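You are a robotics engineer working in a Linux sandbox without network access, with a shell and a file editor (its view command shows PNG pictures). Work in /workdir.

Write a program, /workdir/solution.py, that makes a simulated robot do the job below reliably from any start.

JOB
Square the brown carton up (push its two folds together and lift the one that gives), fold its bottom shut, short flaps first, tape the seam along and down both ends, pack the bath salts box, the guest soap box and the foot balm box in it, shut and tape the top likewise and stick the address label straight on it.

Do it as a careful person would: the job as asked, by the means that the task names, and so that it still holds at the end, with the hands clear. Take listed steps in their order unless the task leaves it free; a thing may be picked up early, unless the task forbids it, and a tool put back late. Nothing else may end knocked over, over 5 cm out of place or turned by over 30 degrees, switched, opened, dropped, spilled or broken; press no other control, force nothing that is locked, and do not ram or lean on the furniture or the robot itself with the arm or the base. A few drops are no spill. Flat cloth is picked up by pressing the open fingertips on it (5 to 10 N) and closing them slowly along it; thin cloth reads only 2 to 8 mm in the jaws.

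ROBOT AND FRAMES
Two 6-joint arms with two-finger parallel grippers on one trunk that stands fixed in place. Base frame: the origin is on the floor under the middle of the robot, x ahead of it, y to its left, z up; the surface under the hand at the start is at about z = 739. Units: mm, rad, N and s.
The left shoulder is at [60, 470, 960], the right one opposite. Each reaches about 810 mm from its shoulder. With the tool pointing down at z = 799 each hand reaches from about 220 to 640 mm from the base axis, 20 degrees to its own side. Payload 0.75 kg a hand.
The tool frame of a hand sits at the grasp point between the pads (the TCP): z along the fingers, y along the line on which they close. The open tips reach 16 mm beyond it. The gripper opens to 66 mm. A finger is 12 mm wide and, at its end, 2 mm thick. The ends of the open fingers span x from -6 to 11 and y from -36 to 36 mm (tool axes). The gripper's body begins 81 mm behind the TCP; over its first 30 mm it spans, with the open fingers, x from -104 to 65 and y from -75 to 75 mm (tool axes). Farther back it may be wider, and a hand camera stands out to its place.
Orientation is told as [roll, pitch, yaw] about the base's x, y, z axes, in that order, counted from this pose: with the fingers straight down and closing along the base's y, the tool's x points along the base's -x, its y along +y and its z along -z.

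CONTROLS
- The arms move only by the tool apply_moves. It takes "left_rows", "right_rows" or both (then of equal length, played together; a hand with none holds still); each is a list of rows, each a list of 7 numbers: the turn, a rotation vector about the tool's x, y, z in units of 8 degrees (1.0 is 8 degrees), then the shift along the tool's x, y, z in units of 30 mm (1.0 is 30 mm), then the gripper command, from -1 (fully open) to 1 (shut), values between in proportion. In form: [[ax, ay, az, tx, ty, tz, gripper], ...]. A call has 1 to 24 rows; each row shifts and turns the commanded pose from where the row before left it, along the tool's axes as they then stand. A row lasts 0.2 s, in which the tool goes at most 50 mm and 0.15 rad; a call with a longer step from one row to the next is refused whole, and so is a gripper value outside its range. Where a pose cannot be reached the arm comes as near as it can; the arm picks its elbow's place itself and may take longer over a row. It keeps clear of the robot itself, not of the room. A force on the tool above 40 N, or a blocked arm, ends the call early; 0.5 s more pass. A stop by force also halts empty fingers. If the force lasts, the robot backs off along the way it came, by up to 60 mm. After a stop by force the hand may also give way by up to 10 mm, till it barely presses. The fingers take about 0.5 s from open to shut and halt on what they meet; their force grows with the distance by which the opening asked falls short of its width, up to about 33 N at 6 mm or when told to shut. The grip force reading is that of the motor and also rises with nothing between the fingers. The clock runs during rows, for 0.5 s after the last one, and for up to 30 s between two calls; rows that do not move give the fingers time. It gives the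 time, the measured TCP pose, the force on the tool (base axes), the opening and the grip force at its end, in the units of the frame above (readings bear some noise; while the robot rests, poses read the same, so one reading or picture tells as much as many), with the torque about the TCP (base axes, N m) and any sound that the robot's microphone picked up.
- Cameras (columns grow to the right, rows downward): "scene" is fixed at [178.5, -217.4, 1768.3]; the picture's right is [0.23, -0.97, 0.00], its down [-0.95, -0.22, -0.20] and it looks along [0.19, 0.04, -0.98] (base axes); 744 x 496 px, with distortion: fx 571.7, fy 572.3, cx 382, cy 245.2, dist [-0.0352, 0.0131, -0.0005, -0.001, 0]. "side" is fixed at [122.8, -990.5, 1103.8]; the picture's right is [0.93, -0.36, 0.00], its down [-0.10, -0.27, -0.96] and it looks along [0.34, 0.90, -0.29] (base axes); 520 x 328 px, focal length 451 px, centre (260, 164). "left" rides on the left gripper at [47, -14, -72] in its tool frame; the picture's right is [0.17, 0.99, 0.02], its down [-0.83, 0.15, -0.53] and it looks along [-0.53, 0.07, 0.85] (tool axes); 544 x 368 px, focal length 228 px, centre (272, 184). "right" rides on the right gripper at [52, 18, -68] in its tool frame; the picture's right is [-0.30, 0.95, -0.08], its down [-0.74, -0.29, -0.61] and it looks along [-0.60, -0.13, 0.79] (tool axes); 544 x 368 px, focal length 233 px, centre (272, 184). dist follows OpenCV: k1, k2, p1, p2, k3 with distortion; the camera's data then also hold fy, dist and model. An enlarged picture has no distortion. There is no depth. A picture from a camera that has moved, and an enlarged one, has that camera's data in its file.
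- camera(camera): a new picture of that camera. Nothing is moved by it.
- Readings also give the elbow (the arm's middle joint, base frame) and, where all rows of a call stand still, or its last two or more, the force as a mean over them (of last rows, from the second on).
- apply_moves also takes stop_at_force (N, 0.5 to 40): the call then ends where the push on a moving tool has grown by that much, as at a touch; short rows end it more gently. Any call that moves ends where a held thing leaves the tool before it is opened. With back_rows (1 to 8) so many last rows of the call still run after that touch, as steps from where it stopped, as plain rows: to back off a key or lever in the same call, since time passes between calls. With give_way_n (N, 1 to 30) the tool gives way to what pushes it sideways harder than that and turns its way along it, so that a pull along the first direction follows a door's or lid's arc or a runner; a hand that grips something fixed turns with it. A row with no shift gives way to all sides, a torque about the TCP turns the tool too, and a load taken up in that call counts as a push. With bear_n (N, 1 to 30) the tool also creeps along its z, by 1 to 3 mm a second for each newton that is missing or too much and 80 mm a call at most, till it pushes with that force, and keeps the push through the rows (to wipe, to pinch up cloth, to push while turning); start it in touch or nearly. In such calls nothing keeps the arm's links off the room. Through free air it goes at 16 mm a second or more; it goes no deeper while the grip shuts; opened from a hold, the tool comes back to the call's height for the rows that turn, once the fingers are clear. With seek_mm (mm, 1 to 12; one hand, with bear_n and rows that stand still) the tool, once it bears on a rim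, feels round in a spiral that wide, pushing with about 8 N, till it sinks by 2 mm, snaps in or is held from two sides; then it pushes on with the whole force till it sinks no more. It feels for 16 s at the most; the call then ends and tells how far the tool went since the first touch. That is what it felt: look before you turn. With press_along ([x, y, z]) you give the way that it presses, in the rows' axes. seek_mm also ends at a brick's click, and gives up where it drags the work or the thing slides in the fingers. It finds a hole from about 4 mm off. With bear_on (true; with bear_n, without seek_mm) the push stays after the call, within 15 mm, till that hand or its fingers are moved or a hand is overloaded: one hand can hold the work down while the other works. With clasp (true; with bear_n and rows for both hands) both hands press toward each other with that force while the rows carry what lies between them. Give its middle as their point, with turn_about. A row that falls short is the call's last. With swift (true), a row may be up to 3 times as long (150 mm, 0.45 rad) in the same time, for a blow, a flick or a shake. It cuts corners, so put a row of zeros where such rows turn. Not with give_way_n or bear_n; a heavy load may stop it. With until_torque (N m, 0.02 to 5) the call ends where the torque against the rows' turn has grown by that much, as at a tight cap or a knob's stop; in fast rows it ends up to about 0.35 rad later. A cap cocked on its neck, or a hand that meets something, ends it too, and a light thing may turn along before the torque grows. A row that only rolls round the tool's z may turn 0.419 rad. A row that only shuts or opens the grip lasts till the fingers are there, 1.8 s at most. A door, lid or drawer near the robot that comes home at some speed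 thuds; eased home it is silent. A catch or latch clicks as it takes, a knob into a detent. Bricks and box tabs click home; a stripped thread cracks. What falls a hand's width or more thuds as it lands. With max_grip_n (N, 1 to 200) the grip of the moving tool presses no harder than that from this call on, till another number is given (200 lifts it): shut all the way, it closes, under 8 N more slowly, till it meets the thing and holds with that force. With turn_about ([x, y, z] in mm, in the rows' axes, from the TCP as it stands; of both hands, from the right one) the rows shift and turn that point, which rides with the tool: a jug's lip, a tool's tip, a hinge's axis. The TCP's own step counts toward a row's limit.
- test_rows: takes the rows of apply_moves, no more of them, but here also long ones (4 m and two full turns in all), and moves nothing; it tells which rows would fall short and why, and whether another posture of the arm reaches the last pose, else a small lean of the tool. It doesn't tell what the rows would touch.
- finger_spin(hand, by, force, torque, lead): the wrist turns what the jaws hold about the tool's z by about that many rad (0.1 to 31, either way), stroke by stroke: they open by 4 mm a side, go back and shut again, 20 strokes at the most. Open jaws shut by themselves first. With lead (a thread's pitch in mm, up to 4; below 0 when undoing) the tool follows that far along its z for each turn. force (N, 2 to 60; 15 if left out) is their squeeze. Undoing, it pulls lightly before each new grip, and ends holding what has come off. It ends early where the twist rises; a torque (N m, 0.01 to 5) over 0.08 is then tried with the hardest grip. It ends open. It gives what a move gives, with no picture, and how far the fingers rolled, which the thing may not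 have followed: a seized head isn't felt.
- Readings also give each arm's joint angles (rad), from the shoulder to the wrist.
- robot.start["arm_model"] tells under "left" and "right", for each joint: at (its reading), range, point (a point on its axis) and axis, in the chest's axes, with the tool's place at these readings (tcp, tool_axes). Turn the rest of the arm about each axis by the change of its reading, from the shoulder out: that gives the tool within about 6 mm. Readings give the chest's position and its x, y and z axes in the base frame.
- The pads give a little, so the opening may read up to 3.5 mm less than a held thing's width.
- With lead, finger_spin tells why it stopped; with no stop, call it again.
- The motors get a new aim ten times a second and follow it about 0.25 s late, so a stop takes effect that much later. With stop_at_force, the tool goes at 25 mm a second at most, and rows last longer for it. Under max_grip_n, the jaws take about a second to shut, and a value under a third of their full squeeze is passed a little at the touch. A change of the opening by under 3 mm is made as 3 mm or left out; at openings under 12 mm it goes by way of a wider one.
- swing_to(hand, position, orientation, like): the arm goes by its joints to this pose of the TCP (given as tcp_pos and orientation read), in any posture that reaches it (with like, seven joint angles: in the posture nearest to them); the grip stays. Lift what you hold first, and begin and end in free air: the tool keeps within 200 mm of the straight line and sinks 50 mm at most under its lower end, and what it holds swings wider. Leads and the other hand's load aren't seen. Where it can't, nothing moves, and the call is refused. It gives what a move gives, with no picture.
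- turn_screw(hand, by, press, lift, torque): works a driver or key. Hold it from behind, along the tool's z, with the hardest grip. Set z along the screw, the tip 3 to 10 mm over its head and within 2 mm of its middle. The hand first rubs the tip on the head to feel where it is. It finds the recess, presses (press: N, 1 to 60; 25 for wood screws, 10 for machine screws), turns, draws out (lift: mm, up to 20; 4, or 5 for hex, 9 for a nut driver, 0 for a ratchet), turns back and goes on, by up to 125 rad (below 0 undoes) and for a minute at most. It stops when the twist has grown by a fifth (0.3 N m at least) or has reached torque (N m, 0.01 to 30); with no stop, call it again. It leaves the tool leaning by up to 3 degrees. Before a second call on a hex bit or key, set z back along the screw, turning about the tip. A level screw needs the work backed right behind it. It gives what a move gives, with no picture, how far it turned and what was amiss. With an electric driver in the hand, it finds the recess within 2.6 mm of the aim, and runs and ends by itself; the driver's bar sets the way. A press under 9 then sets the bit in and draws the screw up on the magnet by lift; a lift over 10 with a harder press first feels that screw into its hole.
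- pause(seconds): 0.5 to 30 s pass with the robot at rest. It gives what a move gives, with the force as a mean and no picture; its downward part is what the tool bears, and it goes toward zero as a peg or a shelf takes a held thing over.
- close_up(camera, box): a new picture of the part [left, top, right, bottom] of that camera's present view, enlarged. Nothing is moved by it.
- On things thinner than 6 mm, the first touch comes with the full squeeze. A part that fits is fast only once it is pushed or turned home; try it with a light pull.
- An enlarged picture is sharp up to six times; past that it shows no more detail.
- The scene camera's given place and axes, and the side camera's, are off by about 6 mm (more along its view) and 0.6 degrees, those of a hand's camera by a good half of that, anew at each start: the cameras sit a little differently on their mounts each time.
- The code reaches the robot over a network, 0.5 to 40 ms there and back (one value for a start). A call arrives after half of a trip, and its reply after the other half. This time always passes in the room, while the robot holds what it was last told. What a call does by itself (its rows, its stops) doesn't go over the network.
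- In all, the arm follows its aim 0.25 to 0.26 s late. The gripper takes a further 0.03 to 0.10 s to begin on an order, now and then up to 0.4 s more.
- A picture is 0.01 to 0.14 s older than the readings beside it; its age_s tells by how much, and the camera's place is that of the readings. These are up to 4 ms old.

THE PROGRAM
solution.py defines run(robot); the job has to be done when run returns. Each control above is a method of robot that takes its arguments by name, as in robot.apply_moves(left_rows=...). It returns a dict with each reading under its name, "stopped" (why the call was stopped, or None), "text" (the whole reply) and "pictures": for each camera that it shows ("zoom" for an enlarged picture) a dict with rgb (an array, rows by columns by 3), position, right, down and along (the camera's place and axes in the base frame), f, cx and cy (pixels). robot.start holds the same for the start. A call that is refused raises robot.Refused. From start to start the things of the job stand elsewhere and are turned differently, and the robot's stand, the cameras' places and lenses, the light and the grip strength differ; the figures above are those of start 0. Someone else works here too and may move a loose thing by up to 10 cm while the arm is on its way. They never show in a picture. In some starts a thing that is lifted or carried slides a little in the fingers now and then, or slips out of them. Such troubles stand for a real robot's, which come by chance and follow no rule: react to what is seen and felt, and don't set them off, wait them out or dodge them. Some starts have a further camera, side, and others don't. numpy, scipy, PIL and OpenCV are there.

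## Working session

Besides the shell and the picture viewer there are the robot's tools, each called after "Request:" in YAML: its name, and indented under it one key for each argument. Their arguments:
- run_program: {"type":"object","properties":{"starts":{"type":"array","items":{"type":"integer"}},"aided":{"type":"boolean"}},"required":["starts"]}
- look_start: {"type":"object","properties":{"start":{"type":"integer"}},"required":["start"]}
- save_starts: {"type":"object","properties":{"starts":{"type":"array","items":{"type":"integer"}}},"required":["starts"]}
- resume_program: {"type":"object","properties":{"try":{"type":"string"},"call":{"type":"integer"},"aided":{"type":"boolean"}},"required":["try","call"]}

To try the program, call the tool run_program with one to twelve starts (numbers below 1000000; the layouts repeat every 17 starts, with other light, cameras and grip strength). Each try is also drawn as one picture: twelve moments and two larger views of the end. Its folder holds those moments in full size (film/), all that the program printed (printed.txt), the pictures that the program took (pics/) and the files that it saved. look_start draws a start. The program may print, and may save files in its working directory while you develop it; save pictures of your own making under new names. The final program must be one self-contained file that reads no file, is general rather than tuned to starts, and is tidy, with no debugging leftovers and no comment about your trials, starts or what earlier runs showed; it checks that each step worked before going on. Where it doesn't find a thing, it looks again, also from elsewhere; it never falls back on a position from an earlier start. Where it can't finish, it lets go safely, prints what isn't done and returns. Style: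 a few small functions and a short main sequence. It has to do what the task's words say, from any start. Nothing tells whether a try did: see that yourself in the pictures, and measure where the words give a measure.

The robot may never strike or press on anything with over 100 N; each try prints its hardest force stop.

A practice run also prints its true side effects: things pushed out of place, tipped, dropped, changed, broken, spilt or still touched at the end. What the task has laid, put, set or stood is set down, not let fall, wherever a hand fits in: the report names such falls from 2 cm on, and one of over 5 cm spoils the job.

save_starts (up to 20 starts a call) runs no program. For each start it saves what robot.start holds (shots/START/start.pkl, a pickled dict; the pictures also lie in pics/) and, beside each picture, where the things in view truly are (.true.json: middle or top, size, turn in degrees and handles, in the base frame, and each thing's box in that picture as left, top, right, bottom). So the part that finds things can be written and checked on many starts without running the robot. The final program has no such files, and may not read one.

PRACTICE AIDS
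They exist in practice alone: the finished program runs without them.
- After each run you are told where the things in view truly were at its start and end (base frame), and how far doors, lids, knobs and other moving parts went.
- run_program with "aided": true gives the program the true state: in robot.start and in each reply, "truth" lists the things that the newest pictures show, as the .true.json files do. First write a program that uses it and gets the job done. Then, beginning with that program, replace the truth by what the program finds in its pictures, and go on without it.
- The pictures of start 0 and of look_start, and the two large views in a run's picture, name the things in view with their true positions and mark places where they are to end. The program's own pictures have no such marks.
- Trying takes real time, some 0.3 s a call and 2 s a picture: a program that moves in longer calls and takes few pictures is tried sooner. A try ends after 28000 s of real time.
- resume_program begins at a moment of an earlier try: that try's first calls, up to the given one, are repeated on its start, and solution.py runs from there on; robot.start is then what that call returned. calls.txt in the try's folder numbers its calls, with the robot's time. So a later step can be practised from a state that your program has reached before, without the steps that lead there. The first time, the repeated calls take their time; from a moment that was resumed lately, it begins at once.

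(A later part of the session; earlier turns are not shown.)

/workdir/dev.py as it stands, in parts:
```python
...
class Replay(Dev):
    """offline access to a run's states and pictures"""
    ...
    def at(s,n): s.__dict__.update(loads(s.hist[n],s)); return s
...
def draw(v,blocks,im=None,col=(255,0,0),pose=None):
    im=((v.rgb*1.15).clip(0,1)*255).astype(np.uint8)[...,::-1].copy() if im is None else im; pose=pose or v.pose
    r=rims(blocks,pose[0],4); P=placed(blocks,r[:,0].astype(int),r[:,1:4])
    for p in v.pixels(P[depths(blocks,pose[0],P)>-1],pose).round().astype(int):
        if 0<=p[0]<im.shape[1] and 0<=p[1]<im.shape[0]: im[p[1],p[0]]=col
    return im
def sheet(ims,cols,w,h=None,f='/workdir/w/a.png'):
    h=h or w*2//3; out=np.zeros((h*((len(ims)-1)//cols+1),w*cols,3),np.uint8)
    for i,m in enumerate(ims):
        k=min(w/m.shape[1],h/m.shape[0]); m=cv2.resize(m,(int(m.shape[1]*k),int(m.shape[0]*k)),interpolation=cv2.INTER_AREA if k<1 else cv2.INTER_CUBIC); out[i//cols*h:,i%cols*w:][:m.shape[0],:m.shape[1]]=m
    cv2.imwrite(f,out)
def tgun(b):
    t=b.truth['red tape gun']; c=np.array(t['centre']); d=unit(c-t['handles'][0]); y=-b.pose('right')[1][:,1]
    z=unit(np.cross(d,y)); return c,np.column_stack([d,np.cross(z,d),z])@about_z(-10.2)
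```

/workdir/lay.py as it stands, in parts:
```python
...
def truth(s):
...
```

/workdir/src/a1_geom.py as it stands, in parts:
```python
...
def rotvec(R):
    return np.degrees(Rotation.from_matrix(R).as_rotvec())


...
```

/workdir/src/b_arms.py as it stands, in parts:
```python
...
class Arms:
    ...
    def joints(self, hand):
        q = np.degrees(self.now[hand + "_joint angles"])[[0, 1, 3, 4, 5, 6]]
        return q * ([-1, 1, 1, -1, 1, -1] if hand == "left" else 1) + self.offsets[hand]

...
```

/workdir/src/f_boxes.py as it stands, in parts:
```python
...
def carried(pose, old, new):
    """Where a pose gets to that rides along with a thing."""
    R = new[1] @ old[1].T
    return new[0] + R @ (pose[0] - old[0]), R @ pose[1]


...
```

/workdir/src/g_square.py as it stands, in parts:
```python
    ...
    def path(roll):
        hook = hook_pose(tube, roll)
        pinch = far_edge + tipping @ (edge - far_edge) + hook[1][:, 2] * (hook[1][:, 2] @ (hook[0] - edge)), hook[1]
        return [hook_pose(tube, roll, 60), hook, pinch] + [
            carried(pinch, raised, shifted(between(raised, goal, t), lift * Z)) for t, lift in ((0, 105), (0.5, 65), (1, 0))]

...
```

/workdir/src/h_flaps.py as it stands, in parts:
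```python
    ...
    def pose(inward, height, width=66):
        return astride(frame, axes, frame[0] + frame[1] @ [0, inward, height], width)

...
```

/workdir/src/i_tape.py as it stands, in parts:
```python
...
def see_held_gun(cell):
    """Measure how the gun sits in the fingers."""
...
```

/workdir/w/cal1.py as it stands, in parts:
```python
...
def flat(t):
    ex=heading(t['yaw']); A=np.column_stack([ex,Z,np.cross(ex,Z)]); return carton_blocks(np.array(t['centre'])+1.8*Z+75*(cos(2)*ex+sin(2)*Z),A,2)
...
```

Request:
run_program:
  starts: [1,5,13]
  aided: true

```text
start 1: the program ran to its end; ended at 491 s after 243 calls; force stops 0; side effects: none; picture: runs/086_start1/film.png
truly, at the start (base frame, mm): brown carton middle [407.0, -114.0, 734.0], turned -80.0 degrees; bath salts box middle [464.0, 259.0, 751.0], turned -79.0 degrees; brown carton inside top [363.0, -122.0, 811.0], turned -80.0 degrees; guest soap box middle [323.0, 57.0, 746.0], turned 39.0 degrees; foot balm box middle [342.0, 286.0, 749.0], turned -147.0 degrees; address label middle [554.0, 130.0, 807.0], turned -88.0 degrees; brown carton left bottom flap middle [318.0, -94.0, 740.0], turned to 0.0 degrees (shut 90.0, open 0.0); brown carton front bottom flap middle [320.0, -129.0, 734.0], turned to 0.0 degrees (shut 90.0, open 0.0); brown carton left wall middle [401.0, -79.0, 740.0], turned to 2.0 degrees (shut 90.0, open 0.0); brown carton back bottom flap middle [345.0, -277.0, 743.0], turned to 0.0 degrees (shut 90.0, open 0.0); brown carton back wall middle [433.0, -262.0, 743.0], turned to 178.0 degrees (shut 90.0, open 0.0); brown carton left top flap middle [485.0, -65.0, 740.0], turned to 0.0 degrees (shut 90.0, open 0.0); brown carton right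 bottom flap middle [355.0, -311.0, 737.0], turned to -0.0 degrees (shut 90.0, open 0.0); brown carton front top flap middle [495.0, -99.0, 734.0], turned to 0.0 degrees (shut 90.0, open 0.0); brown carton right wall middle [439.0, -297.0, 737.0], turned to 2.0 degrees (shut 90.0, open 0.0); brown carton back top flap middle [520.0, -247.0, 743.0], turned to 0.0 degrees (shut 90.0, open 0.0)
truly, at the end (base frame, mm): brown carton middle [369.0, -231.0, 859.0], turned -44.0 degrees; bath salts box middle [464.0, 259.0, 751.0], turned -79.0 degrees; brown carton inside top [421.0, -175.0, 903.0], turned -44.0 degrees; guest soap box middle [380.0, 180.0, 746.0], turned 0.0 degrees; foot balm box middle [342.0, 286.0, 749.0], turned -147.0 degrees; address label middle [554.0, 130.0, 807.0], turned -88.0 degrees; red tape gun middle [475.0, -507.0, 761.0], turned 19.0 degrees
truly, parts that move: brown carton left bottom flap turns from 90 (shut) to 0 (open) degrees: 0 at the start, 0 to 148 on the way, 90.2 at the end; brown carton front bottom flap turns from 90 (shut) to 0 (open) degrees: 0 at the start, 0 to 90.4 on the way, 90.3 at the end; brown carton left wall turns from 90 (shut) to 0 (open) degrees: 2 at the start, 2 to 135 on the way, 88.1 at the end; brown carton back bottom flap turns from 90 (shut) to 0 (open) degrees: 0 at the start, -4.5 to 90.3 on the way, 90.3 at the end; brown carton back wall turns from 90 (shut) to 0 (open) degrees: 178 at the start, 45 to 178 on the way, 91.9 at the end; brown carton left top flap turns from 90 (shut) to 0 (open) degrees: 0 at the start, -0.2 to 0 on the way, -0.2 at the end; brown carton right bottom flap turns from 90 (shut) to 0 (open) degrees: -0 at the start, -0.7 to 149.4 on the way, 90.3 at the end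; brown carton front top flap turns from 90 (shut) to 0 (open) degrees: 0 at the start, -4.7 to 1.6 on the way, 0.6 at the end

start 5: the program ran to its end; ended at 490 s after 232 calls; force stops 2, the hardest at 44 N; side effects: none; picture: runs/086_start5/film.png
truly, at the start (base frame, mm): brown carton middle [502.0, -165.0, 736.0], turned -89.0 degrees; bath salts box middle [459.0, 61.0, 754.0], turned 167.0 degrees; brown carton inside top [457.0, -166.0, 812.0], turned -89.0 degrees; guest soap box middle [629.0, 200.0, 749.0], turned -11.0 degrees; foot balm box middle [427.0, 206.0, 752.0], turned 76.0 degrees; address label middle [619.0, 83.0, 809.0], turned -106.0 degrees; brown carton left bottom flap middle [416.0, -132.0, 742.0], turned to 0.0 degrees (shut 90.0, open 0.0); brown carton front bottom flap middle [413.0, -167.0, 736.0], turned to 0.0 degrees (shut 90.0, open 0.0); brown carton left wall middle [501.0, -130.0, 742.0], turned to 2.0 degrees (shut 90.0, open 0.0); brown carton back bottom flap middle [417.0, -317.0, 745.0], turned to 0.0 degrees (shut 90.0, open 0.0); brown carton right bottom flap middle [421.0, -352.0, 738.0], turned to -0.0 degrees (shut 90.0, open 0.0); brown carton back wall middle [505.0, -315.0, 745.0], turned to 178.0 degrees (shut 90.0, open 0.0); label feeder middle [643.0, 76.0, 771.0], turned -106.0 degrees; brown carton left top flap middle [586.0, -128.0, 742.0], turned to 0.0 degrees (shut 90.0, open 0.0); brown carton front top flap middle [591.0, -163.0, 736.0], turned to 0.0 degrees (shut 90.0, open 0.0); brown carton right wall middle [506.0, -350.0, 738.0], turned to 2.0 degrees (shut 90.0, open 0.0)
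truly, at the end (base frame, mm): brown carton middle [459.0, -119.0, 786.0], turned -63.0 degrees; bath salts box middle [459.0, 61.0, 754.0], turned 167.0 degrees; brown carton inside top [391.0, -154.0, 742.0], turned -63.0 degrees; guest soap box middle [629.0, 200.0, 749.0], turned -11.0 degrees; foot balm box middle [427.0, 206.0, 752.0], turned 76.0 degrees; address label middle [619.0, 83.0, 809.0], turned -106.0 degrees; red tape gun middle [491.0, -563.0, 763.0], turned -48.0 degrees
truly, parts that move: brown carton left bottom flap turns from 90 (shut) to 0 (open) degrees: 0 at the start, -1.7 to 150.5 on the way, 90 at the end; brown carton front bottom flap turns from 90 (shut) to 0 (open) degrees: 0 at the start, 0 to 90.4 on the way, 90.3 at the end; brown carton left wall turns from 90 (shut) to 0 (open) degrees: 2 at the start, 2 to 135 on the way, 87.6 at the end; brown carton back bottom flap turns from 90 (shut) to 0 (open) degrees: 0 at the start, -4.9 to 90.4 on the way, 90.3 at the end; brown carton right bottom flap turns from 90 (shut) to 0 (open) degrees: -0 at the start, -0.2 to 154 on the way, 90 at the end; brown carton back wall turns from 90 (shut) to 0 (open) degrees: 178 at the start, 45 to 178 on the way, 92.4 at the end; brown carton left top flap turns from 90 (shut) to 0 (open) degrees: 0 at the start, -0.3 to 17.4 on the way, 17.4 at the end; brown carton front top flap turns from 90 (shut) to 0 (open) degrees: 0 at the start, -7.8 to 1.6 on the way, -1.4 at the end

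start 13: the program ran to its end; ended at 408 s after 204 calls; force stops 0; side effects: gift carton back is still touched; gift gun is still touched; picture: runs/086_start13/film.png
truly, at the start (base frame, mm): brown carton middle [388.0, -121.0, 735.0], turned -95.0 degrees; bath salts box middle [596.0, 294.0, 753.0], turned -7.0 degrees; brown carton inside top [344.0, -117.0, 812.0], turned -95.0 degrees; guest soap box middle [368.0, 133.0, 748.0], turned 150.0 degrees; foot balm box middle [485.0, 114.0, 751.0], turned 17.0 degrees; address label middle [632.0, 103.0, 808.0], turned -123.0 degrees; brown carton left bottom flap middle [307.0, -78.0, 742.0], turned to 0.0 degrees (shut 90.0, open 0.0); brown carton front bottom flap middle [300.0, -113.0, 735.0], turned to 0.0 degrees (shut 90.0, open 0.0); brown carton left wall middle [391.0, -86.0, 742.0], turned to 2.0 degrees (shut 90.0, open 0.0); brown carton back bottom flap middle [285.0, -262.0, 744.0], turned to 0.0 degrees (shut 90.0, open 0.0); brown carton back wall middle [374.0, -270.0, 744.0], turned to 178.0 degrees (shut 90.0, open 0.0); brown carton left top flap middle [476.0, -94.0, 742.0], turned to 0.0 degrees (shut 90.0, open 0.0); brown carton front top flap middle [476.0, -130.0, 735.0], turned to 0.0 degrees (shut 90.0, open 0.0); brown carton back top flap middle [462.0, -279.0, 744.0], turned to 0.0 degrees (shut 90.0, open 0.0); label feeder middle [654.0, 89.0, 771.0], turned -123.0 degrees
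truly, at the end (base frame, mm): brown carton middle [364.0, -282.0, 860.0], turned -50.0 degrees; bath salts box middle [596.0, 294.0, 753.0], turned -7.0 degrees; brown carton inside top [423.0, -232.0, 904.0], turned -50.0 degrees; guest soap box middle [368.0, 133.0, 748.0], turned 150.0 degrees; foot balm box middle [485.0, 114.0, 751.0], turned 17.0 degrees; address label middle [632.0, 103.0, 808.0], turned -123.0 degrees; brown carton back wall middle [484.0, -186.0, 860.0], turned to 91.9 degrees (shut 90.0, open 0.0); red tape gun middle [291.0, -49.0, 1018.0], turned -44.0 degrees; brown carton back top flap middle [485.0, -185.0, 771.0], turned to -1.2 degrees (shut 90.0, open 0.0); brown carton left wall middle [352.0, -148.0, 860.0], turned to 88.1 degrees (shut 90.0, open 0.0); brown carton left top flap middle [352.0, -148.0, 775.0], turned to -0.1 degrees (shut 90.0, open 0.0); brown carton left bottom flap middle [376.0, -178.0, 907.0], turned to 90.0 degrees (shut 90.0, open 0.0); brown carton back bottom flap middle [455.0, -211.0, 910.0], turned to 90.3 degrees (shut 90.0, open 0.0); brown carton front bottom flap middle [393.0, -257.0, 910.0], turned to 90.3 degrees (shut 90.0, open 0.0); brown carton right bottom flap middle [473.0, -289.0, 907.0], turned to 90.0 degrees (shut 90.0, open 0.0); brown carton front top flap middle [365.0, -281.0, 771.0], turned to 1.4 degrees (shut 90.0, open 0.0)
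truly, parts that move: brown carton left bottom flap turns from 90 (shut) to 0 (open) degrees: 0 at the start, 0 to 148.3 on the way, 90 at the end; brown carton front bottom flap turns from 90 (shut) to 0 (open) degrees: 0 at the start, 0 to 90.3 on the way, 90.3 at the end; brown carton left wall turns from 90 (shut) to 0 (open) degrees: 2 at the start, 2 to 135 on the way, 88.1 at the end; brown carton back bottom flap turns from 90 (shut) to 0 (open) degrees: 0 at the start, -4.3 to 90.3 on the way, 90.3 at the end; brown carton back wall turns from 90 (shut) to 0 (open) degrees: 178 at the start, 45 to 178 on the way, 91.9 at the end; brown carton left top flap turns from 90 (shut) to 0 (open) degrees: 0 at the start, -0.1 to 0 on the way, -0.1 at the end; brown carton front top flap turns from 90 (shut) to 0 (open) degrees: 0 at the start, -6 to 1.5 on the way, 1.4 at the end; brown carton back top flap turns from 90 (shut) to 0 (open) degrees: 0 at the start, -3.2 to 8 on the way, -1.2 at the end
```

```bash
cd /workdir && cat > lg.sh <<'E'
#!/bin/bash
# lg.sh rundir from to : compact log between call numbers
awk -v a=${2:-0} -v b=${3:-99999} '{if(match($0,/^\[[0-9]+\]/))n=substr($0,2,RLENGTH-2)+0; if(n>=a&&n<=b)print}' /workdir/runs/$1/log.txt | grep -E "${G:-.}" | grep -vE '^ +[~^]+$' | sed "s/ bw=[0-9]*//; s/ rw=[0-9]*//g; s/\([0-9]\)\.[0-9]\?/\1/g; s/  */ /g; s/, / /g; s/\[ /[/g; s/ \]/]/g; s/STOP \['heard: \(.*\)'\]/\1/; s/ | *$//" | cut -c1-${W:-170}
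E
chmod +x lg.sh; ./lg.sh 086_start5; for s in 1 13; do echo; ./lg.sh 086_start$s | tail -22; done
```

```text
[50] == workplace (400 -170 -48)
[58] probe 0 [-23 -123 6] [497 -165 -88]
[62] held lbf=2 lw=52 | [507 -168 736 -88 0]
[62] l tips [374 -143 735] e [1 -5 15] F [-3 8 12] w 0
[62] r tips [497 -380 846] e [4 -18 1] F [-0 -6 1] w 66
[67] lifted [500 -161 -88] 16 lw=20 | [505 -162 736 -88 0]
[71] hooked lw=19
[71] r tips [419 -283 765] e [-2 -1 0] F [-3 -1 2] w 66
[74] pinched 2 bbf=-5 ftf=2 lw=20 | [552 -157 814 -87 38]
[76] hanging lw=30 | [331 -47 941 -70 89]
[76] (array([-35 15  120 61 -52 -38]) 181702970252071)
[81] over lw=135 | [419 -305 938 -64 87]
[81] l tips [373 -168 973] e [-21 -10 -5] F [-9 11 1] w 0
[81] r tips [455 -144 1038] e [18 -15 -0] F [14 4 3] w 3
[85] down | [347 -220 862 -48 90]
[85] r tips [444 -103 958] e [4 -2 11] F [8 5 8] w 2
[89] seen [401 -171 -48 89 1 -1 1 -0] [62] [406 -171 860] | [349 -222 860 -48 90]
[89] seen [472 -251 -47 93 1 -0 2 4] [25] [406 -171 860]
[89] seen [462 -246 -48 73 1 -0 -3 -5] [23] [406 -171 860]
[89] seen [500 -231 48 84 -0 -0 -8 3] [16] [406 -171 860]
[89] seen [489 -225 56 74 -0 -0 -5 1] [18] [406 -171 860]
[89] seen [729 -341 -48 90 0 0 0 1] [0] [406 -171 860]
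[89] seen [728 -350 -54 56 0 -0 0 1] [2] [406 -171 860]
[89] seen [737 -346 -70 90 0 0 0 1] [2] [406 -171 860]
[89] seen [719 -325 -71 59 0 -0 0 -0] [0] [406 -171 860]
[89] == standing
[100] seen [401 -171 -48 88 1 -1 1 24] [58] [407 -170 860] lbf=23
[100] seen [296 -124 -54 89 1 2 -19 13] [1] [407 -170 860] lbf=23
[100] seen [322 -102 -47 57 -26 -4 -17 8] [20] [407 -170 860] lbf=23
[100] seen [305 -132 47 84 6 -6 1 34] [7] [407 -170 860] lbf=23
[100] seen [307 -108 30 59 53 34 -17 22] [4] [407 -170 860] lbf=23
[100] seen [469 -248 -47 99 1 -1 -0 22] [16] [407 -170 860] lbf=23
[100] seen [482 -267 -47 70 1 -1 -4 18] [17] [407 -170 860] lbf=23
[100] seen [516 -231 46 99 1 -1 0 22] [7] [407 -170 860] lbf=23
[100] seen [525 -305 41 66 1 -1 0 22] [22] [407 -170 860] lbf=23
[111] seen [402 -169 -47 87 1 23 2 22] [62] [406 -167 860] btf=2 lbf=23 rbf=23 | [348 -218 860 -47 90]
[111] seen [339 -100 -47 93 1 23 2 24] [24] [406 -167 860] btf=2 lbf=23 rbf=23
[111] seen [339 -106 -48 70 1 27 -5 36] [25] [406 -167 860] btf=2 lbf=23 rbf=23
[111] seen [312 -102 38 93 5 15 1 50] [8] [406 -167 860] btf=2 lbf=23 rbf=23
[111] seen [355 -101 62 54 -9 -8 1 18] [6] [406 -167 860] btf=2 lbf=23 rbf=23
[111] seen [736 -305 -52 90 3 22 1 24] [4] [406 -167 860] btf=2 lbf=23 rbf=23
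[111] seen [732 -322 -55 58 2 22 1 25] [3] [406 -167 860] btf=2 lbf=23 rbf=23
[111] seen [728 -324 -71 89 2 22 1 24] [2] [406 -167 860] btf=2 lbf=23 rbf=23
[111] seen [724 -338 -68 60 26 22 1 25] [0] [406 -167 860] btf=2 lbf=23 rbf=23
[117] [-1 39 -21] [1 42 -9] btf=3 lbf=129 rbf=108 | [350 -218 860 -47 90]
[120] seen [402 -170 -47 87 1 62 1 71] [52] [406 -169 860] lbf=76 rbf=63 | [348 -219 860 -47 90]
[120] seen [362 -128 -47 88 1 42 1 63] [25] [406 -169 860] lbf=76 rbf=63
[120] seen [355 -123 -47 75 1 25 -2 63] [26] [406 -169 860] lbf=76 rbf=63
[120] seen [331 -125 38 94 -5 60 7 50] [14] [406 -169 860] lbf=76 rbf=63
[120] seen [374 -131 39 54 10 30 6 62] [21] [406 -169 860] lbf=76 rbf=63
[120] seen [745 -314 -52 90 3 62 2 62] [1] [406 -169 860] lbf=76 rbf=63
[120] seen [728 -313 -54 59 2 62 2 62] [1] [406 -169 860] lbf=76 rbf=63
[120] seen [732 -336 -71 90 2 62 2 62] [2] [406 -169 860] lbf=76 rbf=63
[120] seen [704 -309 -79 61 6 65 2 63] [3] [406 -169 860] lbf=76 rbf=63
[129] STOP ['stopped in row 1 (right hand): the held thing left the tool; the commanded pose is now the measured one']
[130] STOP ['stopped in row 1 (right hand): the held thing left the tool; the commanded pose is now the measured one']
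[130] 21 [-0 8 -24] lbf=148 rbf=63 | [346 -218 861 -48 90]
[133] seen [399 -169 -48 87 1 60 0 92] [52] [405 -169 860] rbf=63
[133] seen [362 -127 -48 96 1 58 1 92] [35] [405 -169 860] rbf=63
[133] seen [378 -167 -48 53 1 59 -22 92] [23] [405 -169 860] rbf=63
[133] seen [361 -181 -140 88 29 80 14 67] [24] [405 -169 860] rbf=63
[133] seen [343 -146 -127 61 -26 63 3 91] [3] [405 -169 860] rbf=63
[133] seen [436 -210 -48 88 1 63 2 92] [25] [405 -169 860] rbf=63
[133] seen [423 -207 -48 63 1 60 -9 92] [20] [405 -169 860] rbf=63
[133] seen [394 -203 26 95 2 62 -3 92] [9] [405 -169 860] rbf=63
[133] seen [397 -237 22 44 5 57 25 91] [9] [405 -169 860] rbf=63
[141] STOP ['stopped in row 1 (right hand): the held thing left the tool; the commanded pose is now the measured one']
[141] 21 [-3 2 -28] rbf=150 | [347 -222 860 -49 90]
[144] seen [401 -174 -49 87 2 91 0 84] [67] [407 -173 860] rbf=94
[149] long bbf=83 btf=11 ftf=-8 | [374 -213 860 -47 90]
[150] seen [425 -164 -47 88 90 90 90 90] [63] [432 -163 859] bbf=83 btf=11 ftf=-8
[150] seen [492 -162 -52 88 90 90 90 90] [6] [432 -163 859] bbf=83 btf=11 ftf=-8
[150] seen [467 -133 -42 78 90 90 90 90] [15] [432 -163 859] bbf=83 btf=11 ftf=-8
[150] seen [512 -173 -44 90 90 90 90 90] [7] [432 -163 859] bbf=83 btf=11 ftf=-8
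[150] seen [445 -152 -36 72 90 90 90 90] [32] [432 -163 859] bbf=83 btf=11 ftf=-8
[150] seen [383 -128 -43 88 90 90 90 90] [18] [432 -163 859] bbf=83 btf=11 ftf=-8
[150] seen [390 -153 -47 61 90 90 90 90] [27] [432 -163 859] bbf=83 btf=11 ftf=-8
[150] seen [379 -125 -42 89 90 90 90 90] [20] [432 -163 859] bbf=83 btf=11 ftf=-8
[150] seen [423 -167 -43 83 90 90 90 90] [50] [432 -163 859] bbf=83 btf=11 ftf=-8
[154] held [-73 -3 56] btf=4 | [366 -220 860 -47 90]
[155] == folded
[167] seen [419 -170 -47 88 90 90 90 90] [88] [424 -170 860] btf=4
[168] hold [-47 -18 -14] [-1 -47 -0] [64]
[169] [129 10 -43] [129 16 14] [4 -0 -0] M -6 btf=4
[170] rip
[170] [107 10 -46] [124 17 7] [4 -3 -1] M -8 btf=4
[171] rip
[171] [103 54 -46] [121 12 49] [5 -3 -0] M -9 btf=4
[172] [113 66 -46] [117 12 67] [3 -1 -0] M -2 btf=3
[173] [110 74 -40] [96 16 82] [3 0 0] M 0 btf=3
[174] [94 70 -35] [82 16 75] [3 0 0] M 0 btf=3
[175] rip
[175] [85 51 -20] [66 16 66] [2 3 -0] M 5 btf=3
[176] rip rip
[176] [40 51 0] [30 9 66] [0 2 -0] M 3 btf=3
[178] hold [-46 -19 -12] [-1 -45 -0] [52]
[179] rip
[179] [-20 51 12] [-12 5 66] [-0 -0 0] M -0 btf=3
[180] rip
[180] [-70 51 22] [-39 2 67] [-2 -6 1] M -5 btf=2
[183] rip
[183] [-108 51 40] [-84 -11 67] [-5 -5 -3] M -1 btf=-6 | [354 -231 859 -48 90]
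[184] [-123 54 56] [-115 -8 61] [-1 -1 -4] M 3 btf=-8 | [353 -233 860 -48 90]
[185] rip
[185] [-121 40 61] [-121 -12 39] [-1 0 -5] M 6 btf=-9
[186] rip
[186] [-99 36 61] [-119 -9 28] [-0 4 -3] M 8 btf=-9
[187] [-97 -14 56] [-120 -6 -22] [-0 5 -3] M 7 btf=-9
[188] [-97 -14 48] [-120 -6 -18] [-1 4 -2] M 4 btf=-9
[189] [-97 -14 42] [-126 -6 -17] [-2 4 -1] M 4 btf=-9 | [353 -235 860 -47 90]
[190] [-97 -14 36] [-134 -6 -14] [-2 4 -1] M 4 btf=-9
[191] [-97 -14 30] [-143 -8 -10] [-3 6 -0] M 5 btf=-10
[192] [-150 0 40] [-151 -2 -9] [-2 2 -2] M 3 btf=-10
[196] [-150 0 40] [-151 -1 -8] [-2 2 -2] M 3 ftf=2 | [323 -250 860 -48 90]
[197] snap
[197] [-150 106 30] [-153 -2 99] [-2 2 -2] M 2
[198] [0 116 0] [-10 -4 107] [-2 2 0] M -0
[199] [125 116 -15] [112 -0 114] [-1 2 1] M -2
[208] == taped
[209] seen [400 -182 -46 85 90 90 90 90] [19] [382 -200 860]
[209] seen [411 -173 -52 90 90 90 90 90] [14] [382 -200 860]
[209] seen [377 -197 -46 81 90 90 90 90] [30] [382 -200 860]
[209] seen [407 -176 -54 93 90 90 90 90] [17] [382 -200 860]
[209] seen [411 -168 -56 64 90 90 90 90] [2] [382 -200 860]
[209] seen [364 -211 -50 89 90 90 90 90] [23] [382 -200 860]
[209] seen [377 -205 -46 79 90 90 90 90] [27] [382 -200 860]
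[209] seen [357 -217 -50 89 90 90 90 90] [20] [382 -200 860]
[209] seen [377 -201 -48 87 90 90 90 90] [86] [382 -200 860]
[215] [-117 -0 -36] [113 -9 -30] -46 0 | [325 -248 860 -47 90]
[216] [-116 -0 -36] [115 -12 -21] -50 -3 | [338 -203 959 -50 90]
[217] [-116 -1 -35] [114 -14 -27] -49 -0 | [339 -201 962 -50 90]
[218] [-116 -0 -35] [114 -17 -32] -49 0 | [339 -201 964 -49 90]
[219] [-116 -3 -33] [114 -19 -31] -49 1 | [334 -204 937 -50 71]
[220] [-116 -4 -30] [113 -19 -30] -52 2 | [336 -200 910 -52 52]
[221] [-116 -5 -26] [112 -18 -29] -54 2 | [346 -191 885 -54 31]
[222] [-116 -5 -23] [113 -17 -28] -55 2 | [362 -179 868 -56 11]
[223] [-116 -3 -20] [114 -16 -28] -56 2 rtf=3 | [383 -165 859 -56 10]
[224] [-114 6 -18] [114 -0 -48] -57 -5 rtf=4 | [444 -114 875 -57 72]
[225] [-109 19 -137] [84 -25 -148] -67 -1 rtf=3 | [460 -119 789 -68 90]
[226] STOP ['stopped in row 6 (right hand): the force on the tool passed its limit at 44 N (the readings are from after the stop); the commanded pose is now the measured 
[226] [-85 19 -123] [90 -31 -127] -67 0 ftf=-2 ltf=13 rtf=2 | [462 -119 786 -67 90]
[227] STOP ['stopped in row 10 (left hand): the force on the tool passed its limit at 40 N (the readings are from after the stop); the commanded pose is now the measured 
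[232] seen [387 -156 -63 92 0 9 -0 7] [75] [392 -156 786] | [459 -119 786 -63 90]
[232] == turned
[232] END t 489 real 592

[222] [-97 -14 42] [-131 12 -17] [4 4 1] M 5
[223] [-97 -14 36] [-138 12 -15] [3 5 1] M 6
[224] [-97 -14 30] [-144 11 -12] [4 6 1] M 7 | [364 -226 859 -45 90]
[225] [-150 0 40] [-156 4 -5] [1 2 -1] M 3 | [369 -231 859 -44 90]
[229] [-150 0 40] [-156 7 -5] [1 2 -0] M 3
[230] snap
[230] [-150 106 30] [-149 6 100] [1 1 -1] M 2
[231] [0 116 0] [-5 3 111] [0 1 -1] M -0
[232] [125 116 -15] [113 3 114] [1 2 -0] M -1
[242] == taped
[243] seen [424 -176 -43 88 90 90 90 90] [84] [423 -176 859]
[243] Traceback (most recent call last):
 File "/workdir/dev.py" line 78 in run
 try: body(b)
 File "solution.py" line 10 in body
 turn_over(b,b.workplace); b.park(); see_standing(b); b.say('== turned')
 File "/workdir/src/j_flip.py" line 29 in turn_over
 cell.reach(left right left_width=0 right_width=66)
 File "/workdir/src/b_arms.py" line 138 in reach
 raise Failed("a place is out of reach")
dev.Failed: a place is out of reach
[243] END t 491 real 572

[193] [-70 51 22] [-55 3 63] [1 -2 -0] M -0 btf=2
[194] rip
[196] [-108 51 40] [-94 2 64] [1 -2 -1] M 2 btf=-2 | [343 -249 860 -50 90]
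[197] [-123 54 56] [-119 4 64] [3 -0 -1] M 4 btf=-2 | [341 -250 860 -50 90]
[198] [-121 40 61] [-115 2 52] [2 -1 -1] M 4 btf=-2
[199] [-99 36 61] [-96 1 49] [2 -1 -1] M 3 btf=-2 ftf=2 | [354 -269 860 -49 90]
[200] [-95 36 61] [-91 2 48] [2 -1 -1] M 3 ftf=2 | [356 -271 860 -49 90]
[201] [-91 36 61] [-88 2 48] [2 -1 -1] M 3 | [358 -274 860 -49 90]
[202] [-87 36 61] [-83 1 49] [2 -1 -1] M 3 | [360 -277 860 -49 90]
[203] [-83 36 61] [-81 2 47] [2 -1 -1] M 3 | [362 -279 860 -50 90]
[204] [-79 36 61] [-78 2 46] [2 -1 -1] M 3 | [364 -282 860 -50 90]
[204] Traceback (most recent call last):
 File "/workdir/dev.py" line 78 in run
 try: body(b)
 File "solution.py" line 9 in body
 tape_seam(b); b.park('right'); b.say('== taped')
 File "/workdir/src/i_tape.py" line 147 in tape_seam
 along = stick(cell -1 36 61 range(26 48 4))
 File "/workdir/src/i_tape.py" line 127 in stick
 raise Failed("the tape would not stick")
dev.Failed: the tape would not stick
[204] END t 408 real 495
```

```bash
cd /workdir
for s in 1 13; do G='==|hold|held|long|\[129 ' ./lg.sh 086_start$s 130 190| grep -v seen;  ./lg.sh 086_start$s | grep -F '[129 10' ; done; cat > w/g1.py <<'E'
import sys; sys.path.insert(0,'/workdir')
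from dev import *
ims=[]
for d in sys.argv[1:]:
  for n in [int(l[1:l.index(']')]) for l in open(f'/workdir/runs/{d}/log.txt') if ' hold ' in l]:
    r=Replay(d); r.log=sys.stdout; r.at(n-1); r.n=n; see_held_gun(r); v,B,m=r.dbg; ims.append(draw(v,B))
    g=carried(ORIGIN,r.gun_hold,r.pose('right')); r.at(n); T=tgun(r); print('  est-true centre',g[0]-T[0],'roller',g[0]+g[1]@ROLLER-T[0]-T[1]@ROLLER,'cam',v.pose[0])
sheet(ims,3,520,420)
E
python3 w/g1.py 086_start1 086_start5 086_start13
```

```text
[179] long btf=6 ftf=-4 | [369 -220 859 -44 90]
[184] held [-74 -5 55] btf=2 | [365 -224 859 -44 90]
[185] == folded
[202] [129 10 -43] [124 10 15] [2 1 -0] M -2 btf=2
[162] long bbf=85 btf=8 ftf=-6 | [369 -224 859 -44 90]
[167] held [-72 -3 55] btf=2 | [364 -229 860 -44 90]
[168] == folded
[181] hold [-53 -17 -12] [0 -48 -0] [64]
[182] [129 10 -43] [126 4 19] [2 0 -0] M -3 btf=2
[201] hold [-49.8 -18.9  -3.1] [ -0.  -39.8  -0.1] [63.5]
  est-true centre [0.9 0.3 8.6] roller [-0.1  0.5  9.5] cam [ 614.8  109.7 1775.8]
[211] hold [-48.8 -20.3  -1.4] [  0.5 -39.1  -0.2] [77.9]
  est-true centre [ 1.7 -0.   9.3] roller [-0.8 -0.4  9.8] cam [ 614.8  109.7 1775.8]
[168] hold [-47.3 -18.7 -14.8] [ -1.3 -47.4  -0.2] [64.8]
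  est-true centre [-2.1 -9.7  6. ] roller [ -1.5 -10.1   5.2] cam [ 333.  -201.7 1725.1]
[178] hold [-46.2 -19.2 -12.6] [ -1.4 -45.3  -0.8] [52.1]
  est-true centre [ 0.5 -5.7 11. ] roller [ 6.7 -6.7  9.1] cam [ 333.  -201.7 1725.1]
[181] hold [-53.2 -17.7 -12.8] [  0.1 -48.9  -0.3] [64.3]
  est-true centre [4.1 3.5 0.2] roller [2.9 3.1 0.6] cam [ 615.3  -76.3 1807.1]
[191] hold [-51.1 -18.2 -13. ] [  0.6 -48.8  -0.5] [76.2]
  est-true centre [4.5 1.6 2.9] roller [4.5 1.9 2.9] cam [ 615.3  -76.3 1807.1]
```

View /workdir/w/a.png

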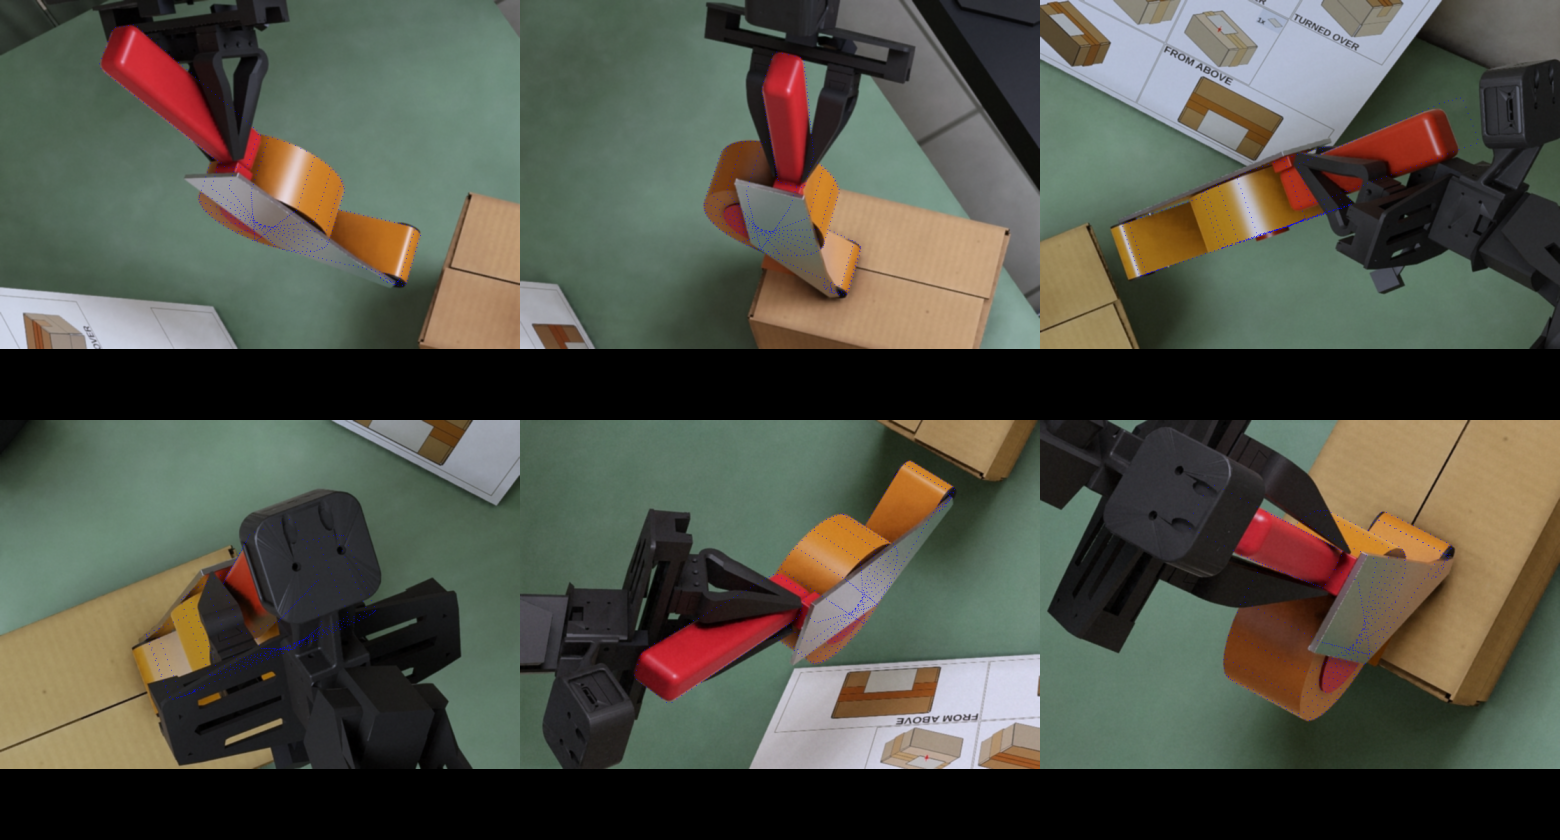

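```bash
cd /workdir && cat > w/g2.py <<'E'
import sys; sys.path.insert(0,'/workdir')
from dev import *
np.set_printoptions(precision=2)
r=Replay('086_start5'); calls=[l.split()[-1] for l in open(r.d+'/calls.txt')]
for n in list(range(164,170))+[176,177,178]:
    r.at(n); t=r.truth['red tape gun']; print(n,calls[n-1],r.now['t'],r.joints('right'),t['n'],t['centre'],r.pose('right')[0]-r.aim['right'][0],rotvec(r.pose('right')[1]@r.aim['right'][1].T))
print(pickle.load(open(r.d+'/p0168.pkl','rb'))['age_s'],r.eyes.mount['scene'],r.offsets,r.table)
for d in '086_start1','086_start5','086_start13':
  r=Replay(d); r.at(52); print(d,'gun',r.gun[0]-r.truth['red tape gun']['centre'],'label',r.label[0]-r.truth['address label']['centre'],'flat',r.flat[:2]-r.truth['brown carton']['centre'][:2],r.eyes.mount['scene'])
E
python3 w/g2.py
```

```text
164 apply_moves 355.2 [ -12.1     5.22   82.92   18.04   76.11 -110.7 ] 164 [542.0, -540.0, 1048.0] [ 22.5   78.91 108.2 ] [ 19.71 -14.17 -35.38]
165 apply_moves 360.5 [ -7.81   9.4   82.    41.25  72.73 -65.78] 165 [543.0, -423.0, 1037.0] [ 55.38 174.27 121.39] [ 46.7    7.5  -77.42]
166 apply_moves 364.5 [ -2.71  24.19  65.45  52.94  71.01 -42.8 ] 166 [602.0, -338.0, 1040.0] [1.2  5.79 9.87] [ 2.8  -0.63 -0.3 ]
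167 close_up 364.5 [ -2.71  24.19  65.45  52.94  71.01 -42.8 ] 167 [602.0, -338.0, 1040.0] [1.2  5.79 9.87] [ 2.8  -0.63 -0.3 ]
168 close_up 364.5 [ -2.71  24.19  65.45  52.94  71.01 -42.8 ] 168 [602.0, -338.0, 1040.0] [1.2  5.79 9.87] [ 2.8  -0.63 -0.3 ]
169 apply_moves 367.8 [ -8.09  40.4   60.92  61.82  81.16 -46.18] 169 [604.0, -358.0, 940.0] [ 4.7  -5.42 10.03] [ 2.   -2.33 -0.78]
176 apply_moves 378.1 [ 26.23  -1.31  91.74  17.76  45.92 -22.52] 176 [484.0, -230.0, 1063.0] [ 2.08  0.26 23.6 ] [ 3.24 -2.01 -1.42]
177 apply_moves 380.3 [ 26.23  -1.31  91.8   17.64  45.92 -22.29] 177 [484.0, -230.0, 1063.0] [ 1.99  0.06 23.7 ] [ 3.29 -1.97 -1.57]
178 close_up 380.3 [ 26.23  -1.31  91.8   17.64  45.92 -22.29] 178 [484.0, -230.0, 1063.0] [ 1.99  0.06 23.7 ] [ 3.29 -1.97 -1.57]
0.098 [-0.84  4.08  5.95 -0.64 -0.51  0.28] {'left': array([-0.39,  0.44, -0.07,  0.57,  0.46,  3.53]), 'right': array([-0.3 ,  0.01,  0.53,  0.34,  0.54,  0.4 ])} 729.365276780281
086_start1 gun [-1.53 -0.29  5.03] label [ 1.49 -0.03  5.03] flat [1.57 0.04] [-5.49 -0.79 -0.54  0.04  0.36 -0.4 ]
086_start5 gun [-9.29  3.83 -4.63] label [-4.08 -2.91 -4.63] flat [-4.63 -0.19] [-0.84  4.08  5.95 -0.64 -0.51  0.28]
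086_start13 gun [7.8  7.45 0.  ] label [1.4  5.41 0.  ] flat [3.5  4.15] [-0.88  4.07  5.09  0.21  0.28 -0.2 ]
```

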